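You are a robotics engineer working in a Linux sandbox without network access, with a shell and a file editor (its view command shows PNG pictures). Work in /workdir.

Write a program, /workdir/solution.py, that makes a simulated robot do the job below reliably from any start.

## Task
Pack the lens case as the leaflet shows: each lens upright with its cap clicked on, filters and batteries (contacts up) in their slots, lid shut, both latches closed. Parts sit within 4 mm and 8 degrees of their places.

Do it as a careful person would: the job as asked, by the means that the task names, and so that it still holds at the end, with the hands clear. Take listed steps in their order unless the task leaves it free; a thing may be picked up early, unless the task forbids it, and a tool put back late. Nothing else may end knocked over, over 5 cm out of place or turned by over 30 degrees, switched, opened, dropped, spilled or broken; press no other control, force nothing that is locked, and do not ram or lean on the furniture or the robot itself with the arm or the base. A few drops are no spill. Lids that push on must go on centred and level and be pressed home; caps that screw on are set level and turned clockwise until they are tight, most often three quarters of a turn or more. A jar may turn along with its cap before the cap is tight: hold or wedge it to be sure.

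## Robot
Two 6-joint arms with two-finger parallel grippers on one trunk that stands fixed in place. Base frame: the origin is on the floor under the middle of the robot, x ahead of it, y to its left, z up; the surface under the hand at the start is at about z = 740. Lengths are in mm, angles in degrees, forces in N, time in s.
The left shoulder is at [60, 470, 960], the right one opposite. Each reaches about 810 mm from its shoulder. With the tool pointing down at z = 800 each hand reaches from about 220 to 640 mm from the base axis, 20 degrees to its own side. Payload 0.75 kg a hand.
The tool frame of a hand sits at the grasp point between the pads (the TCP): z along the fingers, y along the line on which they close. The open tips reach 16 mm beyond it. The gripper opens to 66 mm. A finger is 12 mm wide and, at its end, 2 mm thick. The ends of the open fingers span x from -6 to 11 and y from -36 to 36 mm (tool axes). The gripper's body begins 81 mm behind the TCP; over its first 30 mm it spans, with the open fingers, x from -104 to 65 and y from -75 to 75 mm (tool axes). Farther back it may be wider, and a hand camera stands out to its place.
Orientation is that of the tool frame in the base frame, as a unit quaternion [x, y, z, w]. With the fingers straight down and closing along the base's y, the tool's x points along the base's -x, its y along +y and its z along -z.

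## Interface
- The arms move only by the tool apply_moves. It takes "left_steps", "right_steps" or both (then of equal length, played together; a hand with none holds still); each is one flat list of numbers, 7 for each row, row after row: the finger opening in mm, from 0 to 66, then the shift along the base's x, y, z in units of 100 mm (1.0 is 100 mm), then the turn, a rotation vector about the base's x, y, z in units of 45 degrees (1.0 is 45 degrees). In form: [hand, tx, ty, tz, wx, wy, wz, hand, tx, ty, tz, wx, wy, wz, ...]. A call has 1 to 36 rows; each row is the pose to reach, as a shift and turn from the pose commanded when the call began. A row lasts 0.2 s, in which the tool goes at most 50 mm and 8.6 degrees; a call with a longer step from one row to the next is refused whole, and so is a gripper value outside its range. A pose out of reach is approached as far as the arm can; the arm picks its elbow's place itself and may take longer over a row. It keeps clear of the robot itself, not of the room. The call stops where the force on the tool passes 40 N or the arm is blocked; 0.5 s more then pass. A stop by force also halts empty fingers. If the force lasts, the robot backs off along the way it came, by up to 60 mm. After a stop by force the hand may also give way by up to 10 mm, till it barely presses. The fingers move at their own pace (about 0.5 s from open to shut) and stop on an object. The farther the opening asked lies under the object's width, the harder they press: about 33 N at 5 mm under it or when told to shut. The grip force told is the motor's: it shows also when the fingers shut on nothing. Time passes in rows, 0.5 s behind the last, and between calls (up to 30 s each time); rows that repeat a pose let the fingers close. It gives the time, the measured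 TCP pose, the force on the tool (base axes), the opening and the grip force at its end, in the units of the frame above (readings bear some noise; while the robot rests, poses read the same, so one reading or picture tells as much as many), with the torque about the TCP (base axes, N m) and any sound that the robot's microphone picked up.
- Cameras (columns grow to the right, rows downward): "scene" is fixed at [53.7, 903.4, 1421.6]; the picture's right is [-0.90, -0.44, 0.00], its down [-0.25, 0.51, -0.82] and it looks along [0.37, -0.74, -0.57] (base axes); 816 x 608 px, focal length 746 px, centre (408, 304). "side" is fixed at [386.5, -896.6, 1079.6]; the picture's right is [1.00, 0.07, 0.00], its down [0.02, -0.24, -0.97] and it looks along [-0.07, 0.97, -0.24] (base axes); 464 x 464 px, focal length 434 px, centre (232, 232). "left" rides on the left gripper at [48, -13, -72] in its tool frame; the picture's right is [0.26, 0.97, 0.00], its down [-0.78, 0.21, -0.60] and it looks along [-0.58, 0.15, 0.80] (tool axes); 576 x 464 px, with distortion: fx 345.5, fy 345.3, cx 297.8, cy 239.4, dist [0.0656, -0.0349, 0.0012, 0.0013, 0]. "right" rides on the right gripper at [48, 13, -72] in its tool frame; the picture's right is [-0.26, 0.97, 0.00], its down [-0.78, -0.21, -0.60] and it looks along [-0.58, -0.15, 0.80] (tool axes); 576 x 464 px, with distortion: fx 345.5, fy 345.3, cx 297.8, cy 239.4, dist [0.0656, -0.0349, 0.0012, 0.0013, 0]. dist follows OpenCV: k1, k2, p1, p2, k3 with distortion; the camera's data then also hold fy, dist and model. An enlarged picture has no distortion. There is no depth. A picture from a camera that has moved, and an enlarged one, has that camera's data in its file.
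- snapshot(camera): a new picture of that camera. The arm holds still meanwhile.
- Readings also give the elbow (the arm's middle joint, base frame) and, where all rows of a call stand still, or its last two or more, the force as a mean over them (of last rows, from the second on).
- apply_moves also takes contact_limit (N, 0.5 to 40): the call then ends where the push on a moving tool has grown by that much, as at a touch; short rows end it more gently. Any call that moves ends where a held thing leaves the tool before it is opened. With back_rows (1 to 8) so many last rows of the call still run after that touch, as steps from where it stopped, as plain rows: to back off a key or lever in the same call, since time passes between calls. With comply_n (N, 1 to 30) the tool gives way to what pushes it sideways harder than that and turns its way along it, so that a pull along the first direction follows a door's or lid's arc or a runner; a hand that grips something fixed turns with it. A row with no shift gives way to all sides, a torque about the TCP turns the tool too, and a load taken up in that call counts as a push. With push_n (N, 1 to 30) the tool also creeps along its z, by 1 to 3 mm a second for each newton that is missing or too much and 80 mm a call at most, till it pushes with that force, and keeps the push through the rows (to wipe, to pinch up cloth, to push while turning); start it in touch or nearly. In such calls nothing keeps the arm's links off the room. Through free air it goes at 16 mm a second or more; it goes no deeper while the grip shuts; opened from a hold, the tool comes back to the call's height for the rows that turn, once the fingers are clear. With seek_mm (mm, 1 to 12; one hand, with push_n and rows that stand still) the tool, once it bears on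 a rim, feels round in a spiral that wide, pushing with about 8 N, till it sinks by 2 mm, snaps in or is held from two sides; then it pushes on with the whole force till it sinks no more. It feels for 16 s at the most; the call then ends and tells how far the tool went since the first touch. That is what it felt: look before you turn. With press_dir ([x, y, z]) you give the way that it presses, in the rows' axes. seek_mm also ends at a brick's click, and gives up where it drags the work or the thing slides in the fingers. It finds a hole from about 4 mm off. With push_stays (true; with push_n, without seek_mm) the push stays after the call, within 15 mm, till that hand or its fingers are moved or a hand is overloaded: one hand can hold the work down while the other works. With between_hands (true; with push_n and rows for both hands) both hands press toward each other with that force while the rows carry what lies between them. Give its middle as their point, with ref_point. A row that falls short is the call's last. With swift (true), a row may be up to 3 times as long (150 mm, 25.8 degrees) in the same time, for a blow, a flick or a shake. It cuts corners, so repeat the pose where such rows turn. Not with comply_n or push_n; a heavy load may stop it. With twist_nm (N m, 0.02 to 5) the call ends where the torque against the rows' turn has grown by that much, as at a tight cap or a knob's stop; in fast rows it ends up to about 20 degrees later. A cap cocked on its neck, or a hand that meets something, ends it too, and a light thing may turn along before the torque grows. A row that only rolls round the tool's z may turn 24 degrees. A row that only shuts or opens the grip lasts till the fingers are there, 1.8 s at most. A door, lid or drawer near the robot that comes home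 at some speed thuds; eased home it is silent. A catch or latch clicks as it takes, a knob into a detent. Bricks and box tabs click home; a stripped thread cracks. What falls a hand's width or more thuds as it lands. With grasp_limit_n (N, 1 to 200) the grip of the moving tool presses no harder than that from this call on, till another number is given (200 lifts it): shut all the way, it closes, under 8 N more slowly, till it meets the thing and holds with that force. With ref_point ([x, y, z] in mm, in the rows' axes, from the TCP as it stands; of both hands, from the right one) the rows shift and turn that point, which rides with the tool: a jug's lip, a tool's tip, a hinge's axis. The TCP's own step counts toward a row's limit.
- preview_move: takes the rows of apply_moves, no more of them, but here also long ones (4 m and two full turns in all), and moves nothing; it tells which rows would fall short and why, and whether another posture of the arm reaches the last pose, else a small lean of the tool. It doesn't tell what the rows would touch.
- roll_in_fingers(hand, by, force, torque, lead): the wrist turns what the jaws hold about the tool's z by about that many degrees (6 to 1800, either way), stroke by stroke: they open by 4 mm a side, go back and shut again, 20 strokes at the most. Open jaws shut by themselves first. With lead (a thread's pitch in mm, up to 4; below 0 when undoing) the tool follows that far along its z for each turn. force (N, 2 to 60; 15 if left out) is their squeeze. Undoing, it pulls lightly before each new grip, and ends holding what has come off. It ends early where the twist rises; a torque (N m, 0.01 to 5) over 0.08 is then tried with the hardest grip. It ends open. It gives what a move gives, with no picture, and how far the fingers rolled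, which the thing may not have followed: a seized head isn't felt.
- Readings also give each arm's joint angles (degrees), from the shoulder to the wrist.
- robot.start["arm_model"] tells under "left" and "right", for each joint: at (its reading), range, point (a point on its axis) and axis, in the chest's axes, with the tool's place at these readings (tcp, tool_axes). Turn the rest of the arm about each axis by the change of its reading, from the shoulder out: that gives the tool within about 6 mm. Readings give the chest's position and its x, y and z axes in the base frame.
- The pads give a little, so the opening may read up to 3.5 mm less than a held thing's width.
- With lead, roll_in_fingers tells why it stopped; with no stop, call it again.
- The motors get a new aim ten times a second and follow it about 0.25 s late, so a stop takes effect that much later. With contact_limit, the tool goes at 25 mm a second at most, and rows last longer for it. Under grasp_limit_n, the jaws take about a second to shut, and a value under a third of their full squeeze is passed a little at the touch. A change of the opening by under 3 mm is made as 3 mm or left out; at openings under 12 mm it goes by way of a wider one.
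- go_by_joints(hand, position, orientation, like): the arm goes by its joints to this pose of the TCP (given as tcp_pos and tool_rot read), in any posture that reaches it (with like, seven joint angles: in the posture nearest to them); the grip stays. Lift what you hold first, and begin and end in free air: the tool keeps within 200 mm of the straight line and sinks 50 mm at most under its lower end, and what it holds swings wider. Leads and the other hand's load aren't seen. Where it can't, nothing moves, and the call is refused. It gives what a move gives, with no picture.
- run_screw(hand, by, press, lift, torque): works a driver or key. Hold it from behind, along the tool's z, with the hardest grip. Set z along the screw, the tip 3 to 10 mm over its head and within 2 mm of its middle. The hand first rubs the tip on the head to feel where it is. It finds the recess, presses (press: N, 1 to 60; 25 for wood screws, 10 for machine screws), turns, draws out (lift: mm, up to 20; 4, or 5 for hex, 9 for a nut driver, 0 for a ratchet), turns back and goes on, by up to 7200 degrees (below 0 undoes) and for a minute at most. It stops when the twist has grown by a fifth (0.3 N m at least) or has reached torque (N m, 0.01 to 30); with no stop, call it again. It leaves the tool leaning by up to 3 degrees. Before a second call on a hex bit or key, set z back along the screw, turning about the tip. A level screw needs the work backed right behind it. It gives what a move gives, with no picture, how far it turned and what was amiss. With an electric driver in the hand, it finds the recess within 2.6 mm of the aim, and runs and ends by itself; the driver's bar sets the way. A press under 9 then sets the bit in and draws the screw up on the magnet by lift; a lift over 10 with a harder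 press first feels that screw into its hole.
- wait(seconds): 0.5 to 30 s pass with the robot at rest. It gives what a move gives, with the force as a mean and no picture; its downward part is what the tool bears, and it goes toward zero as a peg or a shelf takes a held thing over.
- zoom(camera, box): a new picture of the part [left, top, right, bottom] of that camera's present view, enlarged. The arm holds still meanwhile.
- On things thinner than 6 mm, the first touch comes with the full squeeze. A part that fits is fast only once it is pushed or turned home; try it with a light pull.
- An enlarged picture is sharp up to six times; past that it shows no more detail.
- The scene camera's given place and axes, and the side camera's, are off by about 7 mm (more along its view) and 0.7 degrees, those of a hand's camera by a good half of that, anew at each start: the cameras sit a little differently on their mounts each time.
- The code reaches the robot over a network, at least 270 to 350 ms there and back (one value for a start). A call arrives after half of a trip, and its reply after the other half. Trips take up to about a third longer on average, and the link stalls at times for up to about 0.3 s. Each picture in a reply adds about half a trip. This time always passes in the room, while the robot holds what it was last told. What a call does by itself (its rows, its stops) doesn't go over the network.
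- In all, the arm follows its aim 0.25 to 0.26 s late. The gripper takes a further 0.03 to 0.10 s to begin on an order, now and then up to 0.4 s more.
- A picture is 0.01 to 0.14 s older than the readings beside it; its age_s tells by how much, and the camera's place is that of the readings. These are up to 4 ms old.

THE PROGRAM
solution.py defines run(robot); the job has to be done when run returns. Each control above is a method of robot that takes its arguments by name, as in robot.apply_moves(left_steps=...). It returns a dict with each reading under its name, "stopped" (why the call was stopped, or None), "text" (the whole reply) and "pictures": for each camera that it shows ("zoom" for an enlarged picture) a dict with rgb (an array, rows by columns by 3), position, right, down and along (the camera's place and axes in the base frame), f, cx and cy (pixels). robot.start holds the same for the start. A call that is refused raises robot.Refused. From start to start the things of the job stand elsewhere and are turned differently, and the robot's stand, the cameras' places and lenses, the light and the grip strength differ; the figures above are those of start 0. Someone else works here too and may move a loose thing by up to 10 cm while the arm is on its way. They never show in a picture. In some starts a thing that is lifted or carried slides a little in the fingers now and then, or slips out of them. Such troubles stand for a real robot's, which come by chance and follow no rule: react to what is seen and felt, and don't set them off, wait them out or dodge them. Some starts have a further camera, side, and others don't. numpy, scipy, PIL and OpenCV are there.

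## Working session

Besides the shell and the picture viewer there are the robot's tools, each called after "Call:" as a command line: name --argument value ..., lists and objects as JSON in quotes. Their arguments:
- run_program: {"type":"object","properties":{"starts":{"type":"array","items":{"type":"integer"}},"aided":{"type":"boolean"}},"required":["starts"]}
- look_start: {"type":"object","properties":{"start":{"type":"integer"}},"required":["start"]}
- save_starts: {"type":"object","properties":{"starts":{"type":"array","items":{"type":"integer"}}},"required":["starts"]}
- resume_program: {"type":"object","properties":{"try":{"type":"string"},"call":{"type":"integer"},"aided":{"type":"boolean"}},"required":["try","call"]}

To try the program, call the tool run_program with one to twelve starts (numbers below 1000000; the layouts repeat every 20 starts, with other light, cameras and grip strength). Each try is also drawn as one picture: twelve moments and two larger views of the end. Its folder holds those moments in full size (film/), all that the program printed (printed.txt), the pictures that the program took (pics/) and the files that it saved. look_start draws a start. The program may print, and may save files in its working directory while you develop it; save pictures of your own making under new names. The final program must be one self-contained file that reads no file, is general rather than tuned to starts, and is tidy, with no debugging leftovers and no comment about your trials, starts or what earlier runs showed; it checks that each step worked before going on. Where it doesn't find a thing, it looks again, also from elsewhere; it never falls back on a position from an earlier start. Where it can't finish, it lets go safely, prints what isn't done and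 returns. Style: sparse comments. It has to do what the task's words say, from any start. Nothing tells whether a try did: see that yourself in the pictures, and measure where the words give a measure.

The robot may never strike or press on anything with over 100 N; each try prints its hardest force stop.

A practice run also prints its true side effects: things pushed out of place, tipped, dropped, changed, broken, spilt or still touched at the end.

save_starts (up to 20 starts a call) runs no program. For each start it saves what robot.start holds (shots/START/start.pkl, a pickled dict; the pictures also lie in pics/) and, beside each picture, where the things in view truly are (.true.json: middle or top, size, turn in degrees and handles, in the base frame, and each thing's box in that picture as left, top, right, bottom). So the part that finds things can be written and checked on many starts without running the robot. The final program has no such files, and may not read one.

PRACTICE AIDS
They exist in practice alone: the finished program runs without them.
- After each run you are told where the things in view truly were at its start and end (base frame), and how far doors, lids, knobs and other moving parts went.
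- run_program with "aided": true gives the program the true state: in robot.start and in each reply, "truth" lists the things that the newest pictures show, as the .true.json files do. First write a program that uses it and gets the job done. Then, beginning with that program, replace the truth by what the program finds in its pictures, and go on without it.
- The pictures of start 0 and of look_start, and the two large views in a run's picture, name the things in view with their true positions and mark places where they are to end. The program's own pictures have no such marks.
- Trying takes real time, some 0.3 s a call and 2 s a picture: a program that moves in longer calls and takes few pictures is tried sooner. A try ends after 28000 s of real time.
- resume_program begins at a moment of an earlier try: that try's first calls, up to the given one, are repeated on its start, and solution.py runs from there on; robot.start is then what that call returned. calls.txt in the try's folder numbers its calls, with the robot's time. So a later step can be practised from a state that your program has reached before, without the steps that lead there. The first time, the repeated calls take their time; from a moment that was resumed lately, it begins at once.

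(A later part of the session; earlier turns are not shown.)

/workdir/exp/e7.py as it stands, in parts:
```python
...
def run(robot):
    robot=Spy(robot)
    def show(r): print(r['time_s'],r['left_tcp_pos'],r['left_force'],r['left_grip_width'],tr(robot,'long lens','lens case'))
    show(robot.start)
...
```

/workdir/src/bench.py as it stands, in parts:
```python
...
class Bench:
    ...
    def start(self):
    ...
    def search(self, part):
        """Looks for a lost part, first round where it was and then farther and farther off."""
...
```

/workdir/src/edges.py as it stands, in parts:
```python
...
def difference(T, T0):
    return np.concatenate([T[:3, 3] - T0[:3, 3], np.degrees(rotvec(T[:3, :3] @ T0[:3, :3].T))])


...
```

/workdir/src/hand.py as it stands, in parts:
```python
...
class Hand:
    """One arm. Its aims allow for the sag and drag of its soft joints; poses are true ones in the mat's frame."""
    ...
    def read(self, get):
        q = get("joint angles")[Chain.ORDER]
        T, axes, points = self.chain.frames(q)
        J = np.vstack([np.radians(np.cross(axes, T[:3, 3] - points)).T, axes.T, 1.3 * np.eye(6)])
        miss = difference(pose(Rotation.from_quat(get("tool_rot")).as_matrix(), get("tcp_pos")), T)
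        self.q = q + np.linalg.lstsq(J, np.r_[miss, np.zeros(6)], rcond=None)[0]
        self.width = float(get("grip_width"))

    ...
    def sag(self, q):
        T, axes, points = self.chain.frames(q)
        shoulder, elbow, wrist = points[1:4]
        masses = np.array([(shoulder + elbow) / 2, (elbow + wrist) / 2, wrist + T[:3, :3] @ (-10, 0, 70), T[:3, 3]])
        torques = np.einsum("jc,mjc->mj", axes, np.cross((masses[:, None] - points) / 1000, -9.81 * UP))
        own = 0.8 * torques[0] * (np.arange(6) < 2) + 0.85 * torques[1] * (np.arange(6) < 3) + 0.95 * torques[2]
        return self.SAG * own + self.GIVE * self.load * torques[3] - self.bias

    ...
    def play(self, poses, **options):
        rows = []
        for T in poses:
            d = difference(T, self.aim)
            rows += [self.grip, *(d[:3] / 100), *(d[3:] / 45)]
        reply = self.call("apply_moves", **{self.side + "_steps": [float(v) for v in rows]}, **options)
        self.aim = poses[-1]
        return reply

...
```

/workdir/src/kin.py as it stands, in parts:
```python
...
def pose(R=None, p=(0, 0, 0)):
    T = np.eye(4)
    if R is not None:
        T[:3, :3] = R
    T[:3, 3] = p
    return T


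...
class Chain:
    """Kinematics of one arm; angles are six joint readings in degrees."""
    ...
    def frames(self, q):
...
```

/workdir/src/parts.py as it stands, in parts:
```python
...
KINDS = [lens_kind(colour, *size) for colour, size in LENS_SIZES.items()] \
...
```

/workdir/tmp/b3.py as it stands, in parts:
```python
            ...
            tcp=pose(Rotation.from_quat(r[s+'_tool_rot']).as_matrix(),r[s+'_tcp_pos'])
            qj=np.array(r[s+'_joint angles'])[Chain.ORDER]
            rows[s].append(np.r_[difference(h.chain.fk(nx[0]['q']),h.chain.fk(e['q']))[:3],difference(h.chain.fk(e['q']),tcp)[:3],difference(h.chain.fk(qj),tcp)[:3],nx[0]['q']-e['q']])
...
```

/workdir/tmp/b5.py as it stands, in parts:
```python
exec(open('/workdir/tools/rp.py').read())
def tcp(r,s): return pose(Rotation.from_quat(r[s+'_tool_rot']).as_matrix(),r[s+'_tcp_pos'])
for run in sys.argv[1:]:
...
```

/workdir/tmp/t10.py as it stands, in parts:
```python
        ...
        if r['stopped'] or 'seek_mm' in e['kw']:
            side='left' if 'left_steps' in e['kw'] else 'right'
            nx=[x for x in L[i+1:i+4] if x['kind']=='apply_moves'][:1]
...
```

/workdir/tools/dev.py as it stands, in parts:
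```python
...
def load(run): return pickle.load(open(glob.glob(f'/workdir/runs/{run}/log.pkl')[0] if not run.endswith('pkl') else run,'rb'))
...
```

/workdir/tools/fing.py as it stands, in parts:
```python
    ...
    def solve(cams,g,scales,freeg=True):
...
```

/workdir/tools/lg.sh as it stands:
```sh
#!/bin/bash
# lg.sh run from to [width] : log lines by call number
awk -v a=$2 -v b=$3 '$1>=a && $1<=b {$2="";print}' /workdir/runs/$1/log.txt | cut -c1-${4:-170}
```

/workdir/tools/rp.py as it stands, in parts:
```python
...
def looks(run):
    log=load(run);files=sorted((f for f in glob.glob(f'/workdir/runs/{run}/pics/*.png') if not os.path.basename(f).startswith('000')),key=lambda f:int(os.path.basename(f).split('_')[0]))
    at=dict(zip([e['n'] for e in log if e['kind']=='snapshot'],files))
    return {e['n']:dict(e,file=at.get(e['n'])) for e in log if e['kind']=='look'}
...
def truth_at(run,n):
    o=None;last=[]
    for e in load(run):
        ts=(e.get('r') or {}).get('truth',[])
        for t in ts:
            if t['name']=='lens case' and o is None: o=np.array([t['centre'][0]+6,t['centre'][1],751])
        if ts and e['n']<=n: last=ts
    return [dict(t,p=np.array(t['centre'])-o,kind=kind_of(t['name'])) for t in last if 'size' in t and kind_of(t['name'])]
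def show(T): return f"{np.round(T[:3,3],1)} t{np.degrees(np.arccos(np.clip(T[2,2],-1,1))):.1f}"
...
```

```bash
cd /workdir; grep -E 'confirm.*green lens' runs/027_start7/log.txt | cut -c1-170; bash tools/lg.sh 027_start7 173 222 230; cat > tmp/d7.py <<'E'
exec(open('/workdir/tools/rp.py').read())
run=sys.argv[1];k=int(sys.argv[2]);L=looks(run);last=None
for n,e in L.items():
    if int(sys.argv[3])<=n<=int(sys.argv[4]) and e['parts'][k] is not None:
        T=e['parts'][k];tr=[t for t in truth_at(run,n) if t['kind'] is KINDS[k]]
        s=show(T)+' '+str([(t['p'].tolist(),t['tilt']) for t in tr])
        if s!=last: print(n,s)
        last=s
E
python3 tmp/d7.py 027_start7 0 60 245
```

```text
  69    184  confirm e0.57 off [2.7, 0.2, 1.3] green lens [25.2, 104.7, 33.4] t0.9 true [24.0, 105.0, 33.0] t0
173  look l 103 d0.5/0.1 case[-2.4, 2.1, 0.2] gc0.91/0.7/0.9 bl0.67/0.0/0.3 yl0.66/-0.1/0.6 rl0.62/0.1/0.7 w42.5 n5 green cap [-53.4, -3.2, 91.3] t0.5 true [-53.0, -3.0, 91.0] t1
173  put at [23.3, 104.1, 62.7] [-0.0, 0.0, 1.0] depth 0.0
174  travel l [20.8, 101.6, 105.1] h44 t8 s0 miss [-0.7, 0.1, -1.4] cpu 0.0
175  look l 192 d0.1/0.1 case[-2.5, 2.0, 0.2] gc0.85/0.4/0.9 bl0.71/0.0/0.2 w42.5 n4 green cap [22.6, 104.3, 91.3] t0.4 true [23.0, 104.0, 91.0] t0
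176  hop miss [-0.6, 0.5, -1.3] bias [-0.1, 0.3, -0.0, 0.1, 0.2, -0.1]
177  look l 164 d0.3/0.1 case[-2.4, 2.0, 0.2] gc0.84/0.4/0.9 gc0.84/0.4/0.9 gc0.84/0.4/0.9 gc0.84/0.4/0.9 gc0.83/0.4/0.9 gc0.83/0.4/0.9 gc0.84/0.4/0.9 gc0.84/0.4/0.9 w42.5 n25 green cap [22.4, 104.5, 66.1] t0.5 true [22.0, 104.0, 
178  hop miss [-0.8, 0.3, -0.5] bias [-0.1, 0.2, -0.0, 0.0, 0.1, -0.1]
179  look l 164 d0.2/0.1 case[-2.4, 2.0, 0.3] gc0.85/0.4/0.9 gc0.85/0.4/0.9 gc0.84/0.4/0.9 gc0.84/0.4/0.9 gc0.84/0.4/0.9 gc0.84/0.4/0.9 gc0.84/0.4/0.9 gc0.84/0.4/0.9 w42.5 n25 green cap [22.6, 104.2, 67.3] t0.3 true [23.0, 104.0, 
180  hop miss [0.1, 1.2, -1.0] bias [-0.1, 0.2, 0.0, 0.1, 0.0, -0.0]
181  look l 162 d0.2/0.0 case[-2.4, 2.0, 0.2] gc0.82/0.4/0.9 gc0.82/0.4/0.9 gc0.80/0.4/0.9 gc0.82/0.4/0.9 gc0.79/0.4/0.9 gc0.81/0.5/0.9 gc0.82/0.4/0.9 gc0.81/0.4/0.9 w42.5 n25 green cap [23.5, 105.2, 66.4] t0.5 true [23.0, 105.0, 
182  hop miss [0.4, 0.4, 0.2] bias [-0.1, 0.2, 0.1, 0.1, -0.0, -0.0]
183  look l 162 d0.3/0.1 case[-2.4, 2.0, 0.3] gc0.84/0.4/0.9 gc0.84/0.4/0.9 gc0.83/0.4/0.9 gc0.84/0.4/0.9 gc0.82/0.4/0.9 gc0.83/0.4/0.9 gc0.83/0.4/0.9 gc0.83/0.4/0.9 w42.5 n25 green cap [23.7, 104.3, 68.2] t0.0 true [24.0, 104.0, 
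185  press [-0.0, -0.0, -2.5] off [0.2, 0.8, -0.5] force [1.0, 0.3, 6.0]
186  fingers 58 -> 58.5 at [21.2, 102.3, 74.5]
188  look l 201 d0.5/0.1 case[-2.5, 2.0, 0.2] gl0.57/-0.1/0.8 bl0.79/-0.1/0.5 yl0.70/0.0/0.3
188  confirm e0.76 off [0.8, -1.0, 3.8] green cap [23.4, 104.8, 61.7] t3.8 true [24.0, 105.0, 62.0] t0
188  pick green cap [23.4, 104.8, 61.7] t3.8 true [24.0, 105.0, 62.0] t0
188  plan 16 options 1 places cpu 0.2
189  fingers 58 -> 58.5 at [21.3, 102.7, 114.9]
190  travel l [18.8, 105.4, 98.6] h2 t4 s0 miss [-1.1, -0.5, -0.5] cpu 0.0
191  look l 136 d0.1/0.1 case[-2.4, 2.2, 0.3] bl0.72/-0.0/0.7 gc0.86/0.4/1.0
192  hop miss [-0.8, -0.3, -1.4] bias [-0.1, 0.1, 0.1, 0.0, -0.1, -0.1]
193  look l 142 d0.1/0.1 case[-2.4, 2.1, 0.3] bl0.72/-0.1/0.6 gc0.85/0.4/1.0
195  fingers 0 -> 42.5 at [18.7, 106.9, 75.8]
197  look l 140 d0.3/0.1 case[-2.5, 2.2, 0.3] gc0.81/0.5/0.9 gc0.81/0.5/0.9 gc0.82/0.5/0.9 gc0.81/0.5/0.9 gc0.82/0.5/0.9 gc0.80/0.5/0.9 gc0.80/0.5/0.9 gc0.81/0.5/0.9 w42.5 n24 green cap [23.8, 105.2, 110.0] t0.7 true [24.0, 105.0,
197  put at [22.4, 101.3, 62.7] [-0.0, 0.0, 1.0] depth 0.0
198  travel l [17.9, 98.3, 106.7] h34 t8 s0 miss [-0.5, 0.6, -1.2] cpu 0.0
199  look l 211 d0.3/0.0 case[-2.5, 2.1, 0.2] gc0.83/0.4/0.9 gc0.83/0.4/0.9 gc0.83/0.4/0.9 gc0.82/0.4/0.9 gc0.81/0.4/0.9 gc0.82/0.4/0.9 gc0.83/0.4/0.9 gc0.81/0.4/0.9 w42.5 n24 green cap [21.9, 102.2, 91.8] t0.2 true [22.0, 102.0, 
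200  hop miss [-0.7, -0.1, -0.4] bias [-0.2, 0.1, 0.0, 0.2, -0.1, -0.2]
201  look l 183 d0.5/0.0 case[-2.4, 2.2, 0.3] gc0.83/0.4/0.9 gc0.83/0.4/0.9 gc0.82/0.4/0.9 gc0.83/0.4/0.9 gc0.80/0.4/0.9 gc0.83/0.4/0.9 gc0.83/0.4/0.9 gc0.81/0.4/0.9 w42.5 n25 green cap [21.7, 101.3, 67.0] t0.4 true [22.0, 101.0, 
202  hop miss [1.3, 1.2, 0.4] bias [-0.1, 0.1, 0.0, 0.2, -0.1, -0.2]
203  look l 184 d0.1/0.0 case[-2.3, 2.2, 0.3] gc0.82/0.4/0.9 gc0.82/0.4/0.9 gc0.79/0.4/0.9 gc0.81/0.4/0.9 gc0.77/0.4/0.9 gc0.81/0.4/0.9 gc0.81/0.4/0.9 gc0.79/0.4/0.9 w42.5 n25 green cap [23.7, 102.6, 68.2] t0.1 true [24.0, 102.0, 
204  hop miss [-0.2, -0.2, 0.3] bias [-0.1, 0.1, 0.1, 0.1, -0.1, -0.2]
205  look l 183 d0.1/0.0 case[-2.4, 2.2, 0.3] gc0.82/0.4/0.9 gc0.82/0.4/0.9 gc0.80/0.4/0.9 gc0.82/0.4/0.9 gc0.79/0.4/0.9 gc0.81/0.4/0.9 gc0.81/0.4/0.9 gc0.79/0.4/0.9 w42.5 n25 green cap [22.2, 101.5, 68.2] t0.1 true [22.0, 101.0, 
207  press [-0.0, -0.0, -2.5] off [1.1, -0.1, 1.1] force [-2.0, 2.3, 7.2]
208  fingers 58 -> 58.3 at [19.1, 98.5, 77.6]
210  look l 224 d0.5/0.1 case[-2.5, 2.1, 0.2] gl0.41/-0.1/0.8 bl0.75/0.0/0.5
210  confirm e0.77 off [1.4, -0.2, 4.8] green cap [23.3, 102.6, 62.6] t4.8 true [24.0, 102.0, 63.0] t8
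211  fingers 0 -> 0.0 at [18.8, 97.4, 119.5]
212  travel l [22.3, 101.6, 89.0] h40 t10 s0 miss [-0.0, -0.5, -0.1] cpu 0.0
213  look l 98 d0.4/0.0 case[-2.3, 1.8, 0.3] gc0.84/0.0/0.5
215  press [-0.0, -0.0, -12.0] off [1.0, 0.6, -0.1] force [5.5, -2.3, 16.2]
216  press [-0.0, -0.0, -18.0] off [1.2, 0.7, -0.1] force [3.8, -0.3, 22.5]
217  press [-0.0, -0.0, -24.0] off [1.2, 1.3, -0.2] force [4.7, 1.3, 27.7]
218  press [-0.0, -0.0, -29.0] off [1.3, 1.5, -0.1] force [3.2, 3.4, 32.0]
219  !! stops so far: 1, the hardest at 42 N | stopped in row 4 (left hand): the force on the tool passed its limit at 42 N (the readings are from after the stop); the commanded
222  click False green cap [23.6, 102.2, 63.1] t6.9 true [24.0, 102.0, 63.0] t7
222  pick green cap [23.6, 102.2, 63.1] t6.9 true [24.0, 102.0, 63.0] t7
222  plan 16 options 1 places cpu 0.2
61 [ 27.2 102.4  69.6] t0.1 [([27.0, 102.0, 70.0], 0)]
63 [ 28.6 102.2  70.9] t0.4 [([29.0, 102.0, 71.0], 0)]
72 [ 24.8 104.6  33.4] t0.9 [([24.0, 105.0, 33.0], 0)]
74 [ 24.7 104.7  33.4] t0.9 [([24.0, 105.0, 33.0], 0)]
81 [ 24.6 104.5  33.4] t0.9 [([24.0, 105.0, 33.0], 0)]
83 [ 24.5 104.8  33.4] t0.9 [([24.0, 105.0, 33.0], 0)]
85 [ 24.5 104.8  33.5] t0.9 [([24.0, 105.0, 33.0], 0)]
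91 [ 24.4 104.7  33.6] t0.9 [([24.0, 105.0, 33.0], 0)]
102 [ 24.5 104.8  33.6] t0.9 [([24.0, 105.0, 33.0], 0)]
104 [ 24.6 104.8  33.6] t0.9 [([24.0, 105.0, 33.0], 0)]
106 [ 24.7 104.9  33.6] t0.9 [([24.0, 105.0, 33.0], 0)]
108 [ 24.7 104.8  33.6] t0.9 [([24.0, 105.0, 33.0], 0)]
110 [ 24.7 104.9  33.6] t0.9 [([24.0, 105.0, 33.0], 0)]
116 [ 24.7 104.8  33.6] t0.9 [([24.0, 105.0, 33.0], 0)]
125 [ 24.7 104.5  33.6] t0.9 [([24.0, 105.0, 33.0], 0)]
127 [ 24.5 104.6  33.6] t0.9 [([24.0, 105.0, 33.0], 0)]
129 [ 24.5 104.7  33.6] t0.9 [([24.0, 105.0, 33.0], 0)]
131 [ 24.4 104.6  33.6] t0.9 [([24.0, 105.0, 33.0], 0)]
133 [ 24.3 104.6  33.6] t0.9 [([24.0, 105.0, 33.0], 0)]
135 [ 24.3 104.7  33.6] t0.9 [([24.0, 105.0, 33.0], 0)]
137 [ 24.2 104.7  33.6] t0.9 [([24.0, 105.0, 33.0], 0)]
156 [ 23.7 104.1  33.6] t0.6 [([24.0, 105.0, 33.0], 0)]
158 [ 23.5 104.   33.6] t0.6 [([24.0, 105.0, 33.0], 0)]
163 [ 23.6 104.1  33.7] t0.5 [([24.0, 105.0, 33.0], 0)]
169 [ 23.7 104.1  33.7] t0.5 [([24.0, 105.0, 33.0], 0)]
173 [ 23.7 104.   33.7] t0.5 [([24.0, 105.0, 33.0], 0)]
175 [ 23.6 103.8  33.7] t0.5 [([24.0, 105.0, 33.0], 0)]
177 [ 23.6 103.9  33.7] t0.5 [([24.0, 105.0, 33.0], 0)]
188 [ 22.7 101.3  33.7] t0.5 [([24.0, 105.0, 33.0], 0)]
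191 [ 22.7 101.5  33.7] t0.5 [([24.0, 105.0, 33.0], 0)]
193 [ 22.7 101.4  33.7] t0.5 [([24.0, 105.0, 33.0], 0)]
197 [ 22.7 101.5  33.7] t0.5 [([24.0, 106.0, 33.0], 0)]
199 [ 22.7 101.4  33.7] t0.5 [([24.0, 106.0, 33.0], 0)]
203 [ 22.7 101.5  33.7] t0.5 [([24.0, 106.0, 33.0], 0)]
205 [ 22.7 101.4  33.7] t0.5 [([24.0, 106.0, 33.0], 0)]
213 [ 22.8 101.   33.7] t0.5 [([24.0, 106.0, 33.0], 0)]
226 [ 22.5 101.2  33.7] t0.5 [([24.0, 105.0, 33.0], 0)]
234 [ 22.6 101.2  33.7] t0.5 [([24.0, 105.0, 33.0], 0)]
236 [ 22.5 101.4  33.7] t0.5 [([24.0, 105.0, 33.0], 0)]
241 [ 22.5 101.2  33.7] t0.5 [([24.0, 105.0, 33.0], 0)]
244 [ 22.6 101.   33.7] t0.5 [([24.0, 105.0, 33.0], 0)]
```

```bash
cd /workdir; bash tools/lg.sh 027_start7 796 850 200 | grep -v 'identify green cap None' | head -70; cat > tmp/d8.py <<'E'
import re,glob,collections
for word in ('snap','click'):
    c=collections.Counter();per={}
    for f in sorted(glob.glob('/workdir/runs/02[567]_*/log.txt')):
        L=open(f).read().split('\n')
        for i,l in enumerate(L):
            if 'heard: '+word in l:
                m=re.search(r'press \[(.*?)\].*force \[(.*?)\]',L[i+1])
                k=round(max(abs(float(x)) for x in m[1].split(','))) if m else 'other'
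                c[k]+=1;per.setdefault(f.split('/')[-2][4:]+f.split('/')[-2][2],[]).append(k)
    print(word,c);print(per)
E
python3 tmp/d8.py
```

```text
796  look l 176 d0.3/0.2 case[-3.7, 0.9, 0.4] gc0.82/0.6/0.7 bc0.83/0.4/0.6 af0.30/0.2/0.5
797  travel l [-7.0, -34.0, 178.6] h-100 t25 s0 miss [1.4, -2.8, 1.9] cpu 0.0
798  look l 83 d0.4/0.1 case[-3.8, 1.1, 0.5] gc0.77/0.6/1.0 bc0.82/0.5/0.7 yc0.78/0.0/0.4 rc0.84/0.3/0.9 gf0.74/0.3/0.3
798  inspect ['green cap', 'amber filter'] [(np.float64(0.84), np.float64(0.6)), (np.float64(0.79), np.float64(1.4)), (np.float64(0.74), np.float64(0.5)), (np.float64(0.82), np.float64(1.0)), (np.floa
798  PACK green cap [21.3, 100.8, 62.9] t5.1 true [21.0, 101.0, 62.0] t6
798  search amber filter None true [-55.0, 112.0, 33.0] t0 [-54.46668121 116.75630068 33.2532179 ]
799  travel l [-28.8, 98.0, 197.6] h-80 t5 s0 miss [0.3, -0.2, -2.2] cpu 0.0
800  look l 206 d0.4/0.0 case[-3.8, 1.2, 0.4] gc0.91/0.3/1.0 bf0.72/0.6/0.4 gf0.78/0.2/0.3
800  identify amber filter [-53.0, 112.9, 45.1] t8.1 true [-55.0, 112.0, 33.0] t0
801  travel l [-71.1, 107.6, 170.1] h180 t5 s0 miss [1.7, 0.6, -3.3] cpu 0.0
802  look l 223 d0.1/0.0 case[-3.9, 1.0, 0.4] gc0.81/0.5/0.9 bf0.83/0.1/0.2 gf0.77/0.1/0.5
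803  travel l [-96.9, 114.4, 200.7] h160 t15 s0 miss [1.4, -0.7, 0.6] cpu 0.0
804  look l 208 d0.1/0.1 case[-3.8, 1.0, 0.4] gc0.81/0.5/1.0
804  identify amber filter [-54.6, 112.6, 33.0] t0.0 true [-55.0, 112.0, 33.0] t0
805  travel l [-26.5, 150.6, 150.4] h-120 t35 s0 miss [0.1, -1.0, 1.3] cpu 0.0
806  look l 193 d0.3/0.0 case[-3.8, 1.1, 0.5] bl0.79/0.0/0.2 gc0.78/0.4/0.5 bc0.70/0.4/0.7 bf0.76/0.0/0.5
806  pick green cap [21.2, 101.3, 63.4] t5.5 true [21.0, 101.0, 62.0] t6
806  plan 15 options 1 places cpu 0.2
807  fingers 58 -> 58.3 at [-26.6, 149.6, 151.4]
809  travel l [17.4, 99.1, 99.5] h-1 t4 s0 miss [-0.3, -0.4, 0.3] cpu 0.1
810  look l 98 d0.2/0.1 case[-3.7, 1.0, 0.5] gc0.84/0.4/1.0 bc0.75/0.4/0.5
811  hop miss [-0.4, 0.1, -0.4] bias [-0.1, 0.1, 0.1, -0.1, -0.0, 0.1]
812  look l 104 d0.2/0.0 case[-3.6, 1.0, 0.5] gc0.85/0.4/1.0 bc0.75/0.0/0.5
814  fingers 0 -> 42.1 at [17.5, 98.9, 76.3]
816  look l 110 d1.7/0.1 case[-3.8, 1.1, 0.5] gc0.80/0.4/0.9 gc0.80/0.4/0.9 gc0.78/0.4/0.9 gc0.74/0.4/0.9 gc0.78/0.4/0.9 gc0.77/0.4/0.9 gc0.77/0.4/0.9 gc0.78/0.4/0.9 w42.1 n30 green cap [23.1, 101.6, 
816  put at [20.7, 100.5, 62.7] [0.0, 0.0, 1.0] depth 0.0
818  travel l [16.6, 105.6, 105.3] h-52 t8 s0 miss [-1.7, -0.1, -1.4] cpu 0.3
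819  look l 137 d0.3/0.1 case[-3.6, 1.2, 0.5] gc0.89/0.5/0.9 bc0.73/0.4/0.6 af0.84/0.1/0.2 gf0.72/0.0/0.4 w42.1 n7 green cap [19.0, 100.4, 91.1] t0.2 true [18.0, 100.0, 91.0] t0
820  hop miss [-0.6, -0.5, -0.9] bias [-0.2, 0.1, -0.0, 0.1, 0.0, -0.2]
821  look l 115 d0.2/0.1 case[-3.6, 1.2, 0.5] gc0.87/0.3/0.9 bc0.73/0.4/0.5 af0.78/0.0/0.2 w42.1 n7 green cap [20.2, 100.5, 66.7] t0.1 true [20.0, 100.0, 67.0] t0
822  hop miss [-0.3, -0.2, -0.1] bias [-0.2, 0.1, -0.1, 0.1, 0.0, -0.3]
823  look l 115 d0.2/0.0 case[-3.5, 1.2, 0.5] gc0.87/0.4/0.9 bc0.74/0.5/0.5 af0.78/0.0/0.2 w42.1 n7 green cap [20.8, 100.3, 67.8] t0.1 true [20.0, 100.0, 68.0] t0
825  press [-0.0, -0.0, -2.5] off [0.3, -0.5, 0.7] force [-1.2, -0.6, 6.5]
826  fingers 58 -> 58.1 at [17.5, 104.9, 76.1]
828  look l 180 d0.4/0.0 case[-3.6, 1.2, 0.5] gl0.47/-0.1/0.8 bc0.75/0.4/0.7 af0.68/0.0/0.4 gf0.73/0.0/0.5
828  confirm e0.76 off [1.1, 0.1, 6.3] green cap [21.6, 99.9, 62.8] t6.3 true [21.0, 99.0, 63.0] t7
828  pick green cap [21.6, 99.9, 62.8] t6.3 true [21.0, 99.0, 63.0] t7
828  plan 15 options 1 places cpu 0.2
829  fingers 58 -> 58.1 at [18.4, 103.9, 117.7]
831  travel l [17.9, 97.8, 99.7] h-10 t4 s0 miss [0.1, 0.3, 0.0] cpu 0.1
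832  look l 92 d0.1/0.1 case[-3.6, 1.1, 0.6] gc0.88/0.4/1.0 bc0.76/0.4/0.6
833  hop miss [0.4, -0.5, 0.7] bias [-0.2, 0.1, -0.1, 0.2, 0.1, -0.4]
834  look l 94 d0.2/0.0 case[-3.6, 1.0, 0.5] gc0.85/0.4/1.0 bc0.78/0.4/0.6
836  fingers 0 -> 42.1 at [18.4, 97.3, 77.5]
838  look l 98 d0.5/0.0 case[-3.7, 1.0, 0.5] gc0.80/0.5/0.9 gc0.79/0.5/0.9 gc0.79/0.5/0.9 gc0.77/0.5/0.9 gc0.78/0.5/0.9 gc0.78/0.5/0.9 gc0.78/0.5/0.9 gc0.78/0.5/0.9 w42.1 n30 green cap [22.1, 99.2, 11
838  put at [20.9, 100.7, 62.7] [0.0, -0.0, 1.0] depth 0.0
839  !! heard: thud | stops so far: 8, the hardest at 46 N | stopped in row 21 (left hand): the held thing left the tool; the commanded pose is now the measured one
841  SETBACK ('stopped in row 21 (left hand): the held thing left the tool; the commanded pose is now the', ['travel', 'follow', 'send', 'halted'])
843  fingers 66 -> 66.1 at [21.4, 96.8, 199.5]
844  look l 161 d0.1/0.1 case[-3.4, 0.9, 0.6] gl0.24/-0.1/0.8 bc0.64/0.3/0.9 yc0.67/0.0/0.5
844  search green cap None true [25.0, 89.0, 63.0] t0 [ 17.08722024 98.33919538 184.76359725]
846  travel l [-16.7, 112.9, 197.6] h160 t5 s0 miss [1.2, 0.2, -1.0] cpu 0.0
847  look l 249 d0.3/0.1 case[-3.5, 1.1, 0.5] gl0.24/-0.0/0.8 bc0.69/0.4/0.5 af0.89/0.8/0.8 bf0.76/0.2/0.3 gf0.80/0.1/0.5
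848  travel l [-48.6, 84.9, 197.6] h160 t5 s0 miss [2.3, 1.1, -1.6] cpu 0.0
849  look l 230 d0.2/0.0 case[-3.6, 1.1, 0.5] gl0.23/-0.0/0.7 bl0.76/0.0/0.2 bc0.72/0.4/1.0 yc0.73/0.0/0.3 af0.79/0.4/0.4 bf0.74/0.4/0.4 gf0.82/0.0/0.5
850  travel l [-24.4, 57.5, 197.6] h160 t5 s0 miss [2.1, 0.8, 0.8] cpu 0.0
snap Counter({18: 61, 12: 31, 24: 31, 29: 6, 37: 2, 'other': 1, 33: 1})
{'start05': [12, 24, 18, 18], 'start15': [12, 24, 18, 18], 'start115': [29, 18, 18, 24], 'start165': [37, 24, 18, 24], 'start175': [24, 18, 18, 18], 'start25': [29, 18, 24, 18], 'start55': [12, 24, 18, 18], 'start65': [18, 18, 12, 12], 'start75': [29, 18, 18], 'start85': [18, 24, 12, 12], 'start06': [12, 18, 18, 24], 'start106': [18, 18, 18, 18], 'start126': [24, 24, 18, 12], 'start136': [12, 24, 18, 18], 'start146': [12, 24, 12, 18], 'start156': [12, 12, 18, 24], 'start186': [18, 'other', 12, 24], 'start196': [18, 18, 18, 12], 'start26': [18, 33, 18, 18], 'start46': [12, 18, 18], 'start56': [12, 29, 18, 18], 'start76': [18, 18, 18, 18], 'start07': [12, 18, 18, 24], 'start147': [12, 37, 12, 18], 'start217': [24, 12, 24, 18], 'start237': [18, 12, 24, 12], 'start267': [18, 18, 18, 12], 'start287': [24, 12, 24, 12], 'start297': [24, 24, 12, 24], 'start317': [29, 29, 24, 18], 'start367': [12, 18, 18, 24], 'start377': [18, 24, 24, 18], 'start47': [12, 24, 18, 18], 'start77': [24, 12, 18]}
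click Counter({4: 40, 8: 12})
{'start15': [4, 4], 'start115': [4, 4], 'start165': [4, 8], 'start175': [4, 4], 'start25': [8, 4], 'start65': [4, 4], 'start85': [4, 4], 'start106': [4, 4], 'start126': [4, 4], 'start136': [8, 4], 'start156': [4, 4], 'start186': [8, 4], 'start196': [4, 4], 'start26': [8, 4], 'start56': [4, 4], 'start07': [4, 8], 'start147': [8, 8], 'start217': [4, 4], 'start237': [4, 8], 'start267': [4, 8], 'start287': [4, 4], 'start297': [4, 4], 'start317': [8, 4], 'start367': [4, 8], 'start377': [4, 4], 'start47': [4, 4]}
```

```bash
cd /workdir; grep -B12 -A3 'heard: snap' runs/025_start16/log.txt | head -16 | cut -c1-170;  bash tools/lg.sh 027_start14 205 231 170 | grep -vE 'look|hop'; bash tools/lg.sh 027_start23 114 250 150 | grep -vE 'look' | head -80
```

```text
 274    626    fingers 58 -> 57.6 at [19.4, 95.9, 68.0]
 276    628     look r 249 d2.4/0.1 case[0.3, 0.2, 0.1] bl0.71/0.0/0.3 gc0.82/0.3/1.0 
 276    628  confirm e0.85 off [1.7, 0.5, 1.7] green cap [26.5, 104.3, 62.6] t1.7 true [26.0, 105.0, 62.0] t6
 277    630    fingers 0 -> 0.0 at [19.3, 95.9, 109.8]
 278    634    travel r [19.1, 98.1, 86.0] h40 t40 s0 miss [0.0, -1.4, -1.9] cpu 0.0
 279    634     look r 184 d2.6/0.1 case[0.2, 0.2, 0.0] bl0.60/0.0/0.3 gc0.85/0.0/0.5 
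 280    638    hop miss [-1.0, -0.9, -2.6] bias [-0.2, 0.1, 0.0, 0.1, -0.1, -0.1]
 282    641    press [-0.0, -0.0, -12.0] off [-1.1, -0.5, 0.8] force [0.6, 0.9, 14.1]
 283    642    press [-0.0, -0.0, -18.0] off [-1.7, -1.3, 0.7] force [2.8, 3.3, 18.5]
 284    644    press [-0.0, -0.0, -24.0] off [-1.8, -1.5, 0.5] force [7.6, 12.3, 24.9]
 285    646    press [-0.0, -0.0, -29.0] off [-2.0, -1.8, 0.4] force [8.2, 11.4, 28.1]
 286    648    press [-0.0, -0.0, -33.0] off [-2.4, -2.7, 0.3] force [8.6, 9.7, 31.8]
 287    650    !! heard: snap
 287    650    press [-0.0, -0.0, -37.0] off [-2.8, -5.0, -1.6] force [5.4, 6.0, 33.6]
 288    652  click True green cap [26.2, 104.4, 62.5] t1.5 true [26.0, 102.0, 61.0] t0
 288    652 DONE green cap [26.2, 104.4, 62.5] t1.5 true [26.0, 102.0, 61.0] t0
206  put at [29.4, 41.1, 68.1] [0.0, 0.0, 1.0] depth 0.0
207  travel r [24.0, 36.3, 111.2] h42 t24 s0 miss [0.3, 0.2, 1.3] cpu 0.0
216  press [-0.0, -0.0, -2.5] off [0.9, 0.2, 1.6] force [3.7, 4.8, 8.3]
217  fingers 63 -> 63.3 at [22.2, 34.2, 74.8]
219  confirm e0.88 off [0.5, 0.7, 4.2] blue cap [29.8, 41.6, 68.8] t4.2 true [30.0, 41.0, 68.0] t6
220  fingers 0 -> 0.0 at [22.4, 35.5, 114.8]
221  travel r [26.0, 38.5, 94.7] h40 t20 s0 miss [-1.9, -0.4, -3.3] cpu 0.0
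225  press [-0.0, -0.0, -12.0] off [0.7, -1.1, -0.2] force [7.9, 9.6, 13.3]
226  press [-0.0, -0.0, -18.0] off [0.6, -1.2, -0.2] force [8.9, 10.0, 18.6]
227  press [-0.0, -0.0, -24.0] off [0.5, -1.5, -0.5] force [5.2, 3.3, 22.5]
228  press [-0.0, -0.0, -29.0] off [0.3, -1.8, -0.6] force [12.7, 15.4, 29.6]
229  press [-0.0, -0.0, -33.0] off [0.1, -1.9, -1.0] force [8.8, 7.6, 31.1]
230  !! heard: snap
230  press [-0.0, -0.0, -37.0] off [-1.9, -3.2, -2.6] force [7.8, 5.5, 33.1]
231  click True blue cap [29.9, 41.6, 68.9] t5.5 true [27.0, 39.0, 67.0] t0
231  DONE blue cap [29.9, 41.6, 68.9] t5.5 true [27.0, 39.0, 67.0] t0
231  PACK yellow cap [176.8, -274.8, 1.7] t19.5 true [177.0, -275.0, 2.0] t20
231  pick yellow cap [176.8, -274.8, 1.7] t19.5 true [177.0, -275.0, 2.0] t20
231  plan 13 options 1 places cpu 0.2
114  confirm e0.65 off [0.7, 0.3, 0.9] yellow lens [28.7, -26.5, 39.2] t0.1 true [29.0, -27.0, 39.0] t0
114  DONE yellow lens [28.7, -26.5, 39.2] t0.1 true [29.0, -27.0, 39.0] t0
114  PACK red lens [37.1, 372.7, 34.2] t0.5 true [37.0, 373.0, 34.0] t0
114  pick red lens [37.1, 372.7, 34.2] t0.5 true [37.0, 373.0, 34.0] t0
114  plan 17 options 1 places cpu 0.2
115  fingers 66 -> 65.7 at [24.6, -20.7, 100.3]
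117  travel l [38.9, 370.4, 100.3] h127 t30 s180 miss [-0.5, 0.7, 0.2] cpu 0.1
119  hop miss [-0.5, 0.0, 0.2] bias [-0.1, 0.2, 0.1, 0.1, 0.1, 0.1]
122  fingers 0 -> 58.2 at [37.4, 371.5, 66.8]
123  !! stopped in row 6 (left hand): the held thing left the tool; the commanded pose is now the measured one
125  SETBACK ('stopped in row 6 (left hand): the held thing left the tool; the commanded pose is now the ', ['move', 'follow', 'send', 'halted'])
128  fingers 66 -> 66.0 at [43.6, 375.0, 163.1]
129  search red lens None true [-19.0, 347.0, 30.0] t90 [ 39.52982572 377.38950785 90.44481698]
131  travel l [78.2, 359.3, 197.2] h-40 t5 s0 miss [-0.8, -2.1, -2.7] cpu 0.0
132  identify red lens [-18.8, 347.1, 29.3] t90.2 true [-19.0, 347.0, 30.0] t90
133  travel l [-13.9, 327.8, 154.1] h-100 t5 s0 miss [0.6, 0.9, -1.1] cpu 0.0
134  pick red lens [-18.8, 347.3, 29.4] t90.2 true [-19.0, 347.0, 30.0] t90
134  plan 13 options 78 places cpu 2.8
135  fingers 66 -> 66.0 at [-13.7, 328.7, 152.9]
136  travel l [-15.3, 349.0, 98.0] h27 t0 s180 miss [-1.5, 0.0, -2.2] cpu 0.0
138  hop miss [-1.1, -0.5, -1.0] bias [-0.2, 0.1, 0.1, 0.2, 0.1, -0.2]
141  fingers 0 -> 58.2 at [-16.2, 349.3, 40.8]
143  put at [46.7, 312.1, 29.5] [0.3, 1.0, 0.0] depth 0.0
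145  travel l [46.0, 308.9, 55.5] h158 t2 s0 miss [-0.7, -0.2, -0.3] cpu 0.1
147  hop miss [0.7, -0.2, 2.0] bias [-0.2, 0.1, 0.1, -0.1, 0.0, -0.0]
150  press [-0.0, -0.0, -2.5] off [-0.1, -0.1, -0.2] force [1.6, -2.0, 7.4]
151  fingers 66 -> 66.0 at [46.2, 308.7, 40.4]
153  confirm e0.76 off [0.7, 0.6, 1.1] red lens [46.0, 312.0, 30.0] t89.4 true [46.0, 312.0, 30.0] t90
153  pick red lens [46.0, 312.0, 30.0] t89.4 true [46.0, 312.0, 30.0] t90
153  plan 19 options 1 places cpu 0.2
154  fingers 66 -> 66.0 at [45.9, 309.8, 83.0]
156  travel l [56.5, 343.5, 94.1] h-108 t44 s0 miss [0.5, -0.4, -0.6] cpu 0.0
158  hop miss [-0.6, 0.7, -0.7] bias [-0.1, 0.0, 0.1, -0.1, -0.1, -0.1]
161  fingers 0 -> 59.1 at [58.6, 344.4, 36.3]
163  put at [27.8, -101.2, 42.0] [-0.0, -0.0, 1.0] depth 32.0
164  travel l [21.6, -101.1, 123.1] h-1 t46 s180 miss [3.7, 1.8, -8.1] cpu 0.2
166  hop miss [4.4, 1.9, 3.2] bias [-0.1, 0.0, 0.1, -0.1, -0.1, -0.1]
168  hop miss [3.6, 0.5, 5.1] bias [-0.1, 0.0, 0.1, -0.1, -0.1, -0.1]
170  hop miss [6.2, 2.4, 4.0] bias [-0.1, 0.0, 0.1, -0.1, -0.1, -0.1]
172  hop miss [5.2, 1.8, 5.3] bias [-0.1, 0.0, 0.1, -0.1, -0.1, -0.1]
174  hop miss [6.1, 0.8, 9.2] bias [-0.1, 0.0, 0.1, -0.1, -0.1, -0.1]
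176  hop miss [4.8, 1.3, 7.9] bias [-0.1, 0.0, 0.1, -0.1, -0.1, -0.1]
178  hop miss [3.4, 1.7, 4.9] bias [-0.1, 0.0, 0.1, -0.1, -0.1, -0.1]
180  hop miss [4.4, 1.8, 7.6] bias [-0.1, 0.0, 0.1, -0.1, -0.1, -0.1]
182  hop miss [4.0, 1.9, 4.5] bias [-0.1, 0.0, 0.1, -0.1, -0.1, -0.1]
182  SETBACK ('the hand does not come to rest over its place', ['pack', 'put'])
185  put at [27.8, -101.2, 42.0] [-0.0, -0.0, 1.0] depth 32.0
186  travel l [21.7, -101.1, 123.1] h-1 t47 s180 miss [4.5, 0.8, 6.4] cpu 0.0
188  hop miss [4.3, 1.8, 6.0] bias [-0.1, 0.0, 0.1, -0.1, -0.1, -0.1]
190  hop miss [5.4, 0.9, 8.3] bias [-0.1, 0.0, 0.1, -0.1, -0.1, -0.1]
192  hop miss [5.6, 1.9, 4.9] bias [-0.1, 0.0, 0.1, -0.1, -0.1, -0.1]
194  hop miss [4.5, 1.5, 5.9] bias [-0.1, 0.0, 0.1, -0.1, -0.1, -0.1]
196  hop miss [3.7, 1.5, 5.1] bias [-0.1, 0.0, 0.1, -0.1, -0.1, -0.1]
198  hop miss [4.4, -0.3, 8.6] bias [-0.1, 0.0, 0.1, -0.1, -0.1, -0.1]
200  hop miss [5.4, 0.6, 8.1] bias [-0.1, 0.0, 0.1, -0.1, -0.1, -0.1]
202  hop miss [5.5, -0.1, 9.2] bias [-0.1, 0.0, 0.1, -0.1, -0.1, -0.1]
204  hop miss [3.4, 1.3, 7.0] bias [-0.1, 0.0, 0.1, -0.1, -0.1, -0.1]
204  SETBACK ('the hand does not come to rest over its place', ['pack', 'put'])
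207  put at [27.8, -101.2, 42.0] [-0.0, -0.0, 1.0] depth 32.0
208  travel l [22.0, -99.5, 123.1] h-16 t47 s180 miss [2.7, -0.6, 7.1] cpu 0.0
210  hop miss [0.8, 0.2, 2.6] bias [-0.2, 0.2, -0.0, 1.2, 0.0, -0.2]
212  hop miss [1.6, 0.3, 0.6] bias [-0.2, 0.2, -0.0, 1.2, 0.0, -0.2]
214  hop miss [1.1, -0.6, 3.6] bias [-0.2, 0.2, 0.0, 1.2, -0.0, -0.2]
216  hop miss [1.5, 2.0, -2.0] bias [-0.2, 0.2, -0.0, 1.2, -0.0, -0.1]
218  hop miss [0.0, -1.5, 4.4] bias [-0.3, 0.2, -0.0, 1.2, -0.0, -0.1]
220  hop miss [1.5, -0.1, 0.9] bias [-0.2, 0.2, -0.0, 1.2, 0.0, -0.2]
222  hop miss [1.6, 0.7, 2.8] bias [-0.2, 0.3, -0.1, 1.2, 0.0, -0.1]
224  hop miss [1.9, 0.5, -0.0] bias [-0.2, 0.2, -0.1, 1.2, 0.0, -0.1]
226  hop miss [0.8, -0.2, 3.8] bias [-0.2, 0.3, -0.1, 1.2, 0.0, -0.1]
226  SETBACK ('the hand does not come to rest over its place', ['pack', 'put'])
229  put at [27.8, -101.2, 42.0] [-0.0, -0.0, 1.0] depth 32.0
230  travel l [22.0, -99.6, 123.0] h-16 t47 s180 miss [1.9, -0.4, 2.9] cpu 0.0
232  hop miss [1.2, 1.0, 0.5] bias [-0.2, 0.4, -0.2, 1.2, 0.1, -0.1]
234  hop miss [1.1, -1.4, 3.0] bias [-0.2, 0.4, -0.1, 1.2, 0.1, -0.1]
236  hop miss [2.5, 0.9, 1.6] bias [-0.1, 0.4, -0.2, 1.2, 0.2, -0.1]
238  hop miss [1.8, -0.7, 3.0] bias [-0.1, 0.4, -0.1, 1.2, 0.1, -0.0]
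240  hop miss [0.8, 0.6, 1.1] bias [-0.2, 0.4, -0.1, 1.2, 0.1, -0.1]
242  hop miss [0.4, 0.7, -1.3] bias [-0.2, 0.4, -0.1, 1.2, 0.1, -0.2]
244  SEEK [23.8, -99.7, 107.4]
245  !! the left tool went since the first touch: [-3.2, -0.2, -31.4] | stopped in row 3 (left hand): it sank and bears again, or is held from two sid
```

```bash
cd /workdir; cat > tmp/d9.py <<'E'
exec(open('/workdir/tools/rp.py').read())
st=pickle.load(open('/workdir/shots/0/start.pkl','rb'))
H={}
for side in ('left','right'):
    h=Hand.__new__(Hand);h.chain=Chain(st['arm_model'][side],np.array(st['chest position']));h.bias=np.zeros(6);H[side]=h
rows=[]
for run in sorted(os.path.basename(d) for d in glob.glob('/workdir/runs/02[67]_*')):
    prev={'left':np.zeros(6),'right':np.zeros(6)}
    for e in load(run):
        if e['kind']=='hop':
            h=H[e['side']];miss=e['goal']-e['q']
            used=e['bias']-h.LEARNING*miss if np.abs(miss).max()<2 else e['bias']
            h.load=0;s0=h.sag(e['q']);h.load=1;s1=h.sag(e['q'])-s0
            need=used+miss   # bias that would have been right
            rows.append((e['load'],*(e['load']*s1-need),*s1,*s0))
R=np.array(rows);np.save('/workdir/tmp/loads.npy',R)
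print('load n  est mass by J2,J3,J4,J5 ; resid')
base=R[R[:,0]==0];print('free',len(base),base[:,1:7].mean(0).round(2),base[:,1:7].std(0).round(2))
for j in (1,2,3,4):
    A=np.c_[np.ones(len(base)),base[:,13+j]];c=np.linalg.lstsq(A,base[:,1+j],rcond=None)[0];print(j,c.round(3),np.std(base[:,1+j]-A@c).round(2),base[:,13+j].std().round(2))
for m in sorted(set(R[:,0]))[1:]:
    S=R[R[:,0]==m];out=[]
    for j in (1,2,3,4):
        y=S[:,1+j]-base[:,1+j].mean();x=S[:,7+j];k=x@y/(x@x);out.append(f'{k:.3f}(x{np.sqrt(np.mean(x*x)):.1f},r{np.std(y-k*x):.2f})')
    print(round(m,3),len(S),*out)
E
python3 tmp/d9.py
```

```text
load n  est mass by J2,J3,J4,J5 ; resid
free 582 [ 0.16 -0.03 -0.03 -0.03  0.03  0.05] [0.1  0.17 0.23 0.21 0.22 0.28]
1 [ 0.42 -0.43] 0.15 0.19
2 [-0.08  0.1 ] 0.23 0.08
3 [-0.03 -0.44] 0.19 0.16
4 [0.04 0.13] 0.22 0.07
0.024 224 0.043(x1.3,r0.27) -0.206(x0.9,r0.48) 0.004(x2.1,r0.23) 0.155(x0.9,r0.37)
0.03 106 -0.057(x1.3,r0.22) -0.001(x0.9,r0.46) -0.024(x1.5,r0.21) 0.067(x1.3,r0.39)
0.037 67 -0.076(x1.4,r0.19) 0.016(x0.9,r0.35) -0.015(x1.4,r0.23) 0.017(x1.2,r0.33)
0.045 67 -0.035(x1.3,r0.22) -0.118(x0.8,r0.42) -0.072(x2.4,r0.20) 0.188(x0.6,r0.32)
0.054 49 0.008(x1.2,r0.22) 0.004(x0.8,r0.35) -0.073(x0.7,r0.18) 0.294(x0.4,r0.34)
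0.063 122 -0.061(x1.2,r0.21) 0.161(x0.8,r0.38) -0.011(x2.9,r0.17) 0.063(x0.7,r0.28)
0.136 50 0.046(x1.0,r0.12) 0.098(x0.7,r0.18) -0.005(x2.6,r0.22) 0.112(x0.8,r0.17)
0.188 78 0.043(x1.2,r0.17) 0.090(x0.7,r0.29) 0.000(x4.3,r0.18) 0.142(x0.6,r0.23)
0.253 84 0.074(x1.3,r0.12) 0.149(x0.9,r0.23) 0.074(x0.6,r0.22) 0.100(x1.2,r0.22)
0.331 135 0.146(x1.4,r0.16) 0.228(x0.9,r0.37) 0.043(x3.5,r0.21) 0.178(x1.3,r0.25)
```

```bash
cd /workdir; cat > tmp/d10.py <<'E'
exec(open('/workdir/tools/rp.py').read())
st=pickle.load(open('/workdir/shots/0/start.pkl','rb'))
C={s:Chain(st['arm_model'][s],np.array(st['chest position'])) for s in ('left','right')}
rows=[]
for run in sorted(os.path.basename(d) for d in glob.glob('/workdir/runs/02[67]_*')):
    prev=None
    for e in load(run):
        r=e.get('r')
        if not r or 'left_tcp_pos' not in r: continue
        if e['kind']=='apply_moves' and prev and not r.get('stopped') and len(e['kw'])==1:
            side='left' if 'left_steps' in e['kw'] else 'right';S=np.array(e['kw'][side+'_steps']).reshape(-1,7)
            if len(S) in (4,5) and np.allclose(S[-1],S[-2]):
                q=np.array(r[side+'_joint angles'])[Chain.ORDER];T,axes,points=C[side].frames(q)
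                J=np.vstack([np.radians(np.cross(axes,T[:3,3]-points)).T,axes.T])
                P=lambda r:pose(Rotation.from_quat(r[side+'_tool_rot']).as_matrix(),r[side+'_tcp_pos'])
                da=np.linalg.solve(J,np.r_[S[-1,1:4]*100,S[-1,4:]*45]);dq=np.linalg.solve(J,difference(P(r),P(prev)))
                dF=np.subtract(r[side+'_force'],prev[side+'_force']);dM=np.subtract(r[side+'_moment'],prev[side+'_moment'])
                tau=np.sum(axes*(np.cross((T[:3,3]-points)/1000,dF)+dM),1)
                rows.append((int(run.split('start')[1]),*(da-dq),*tau))
        prev=r
R=np.array(rows);print(len(R))
for j in range(6):
    x,y=R[:,1+j],-R[:,7+j];k=x@y/(x@x);print(j,'kp',round(np.degrees(k),1),'give',round(1/k,2),'x',x.std().round(2),'res',np.std(y-k*x).round(3),'y',y.std().round(3),[round(np.degrees(x[m]@y[m]/(x[m]@x[m]))) for m in (R[:,0]==s for s in (0,4,7,14,21,23,26,28))])
E
python3 tmp/d10.py
```

```text
656
0 kp 96.2 give 0.6 x 0.62 res 0.516 y 1.148 [94, 107, 81, 87, 101, 90, 96, 101]
1 kp 244.9 give 0.23 x 0.7 res 1.921 y 2.809 [228, 213, 288, 298, 244, 229, 248, 270]
2 kp 180.7 give 0.32 x 0.57 res 2.336 y 2.494 [176, 200, 174, 204, 177, 162, 180, 218]
3 kp 36.1 give 1.59 x 0.85 res 0.244 y 0.588 [38, 35, 36, 40, 37, 33, 41, 33]
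4 kp 84.7 give 0.68 x 0.52 res 1.139 y 1.351 [68, 60, 61, 93, 94, 95, 99, 78]
5 kp -0.6 give -89.53 x 0.35 res 0.08 y 0.08 [2, -2, 2, 0, -1, -2, 0, -1]
```

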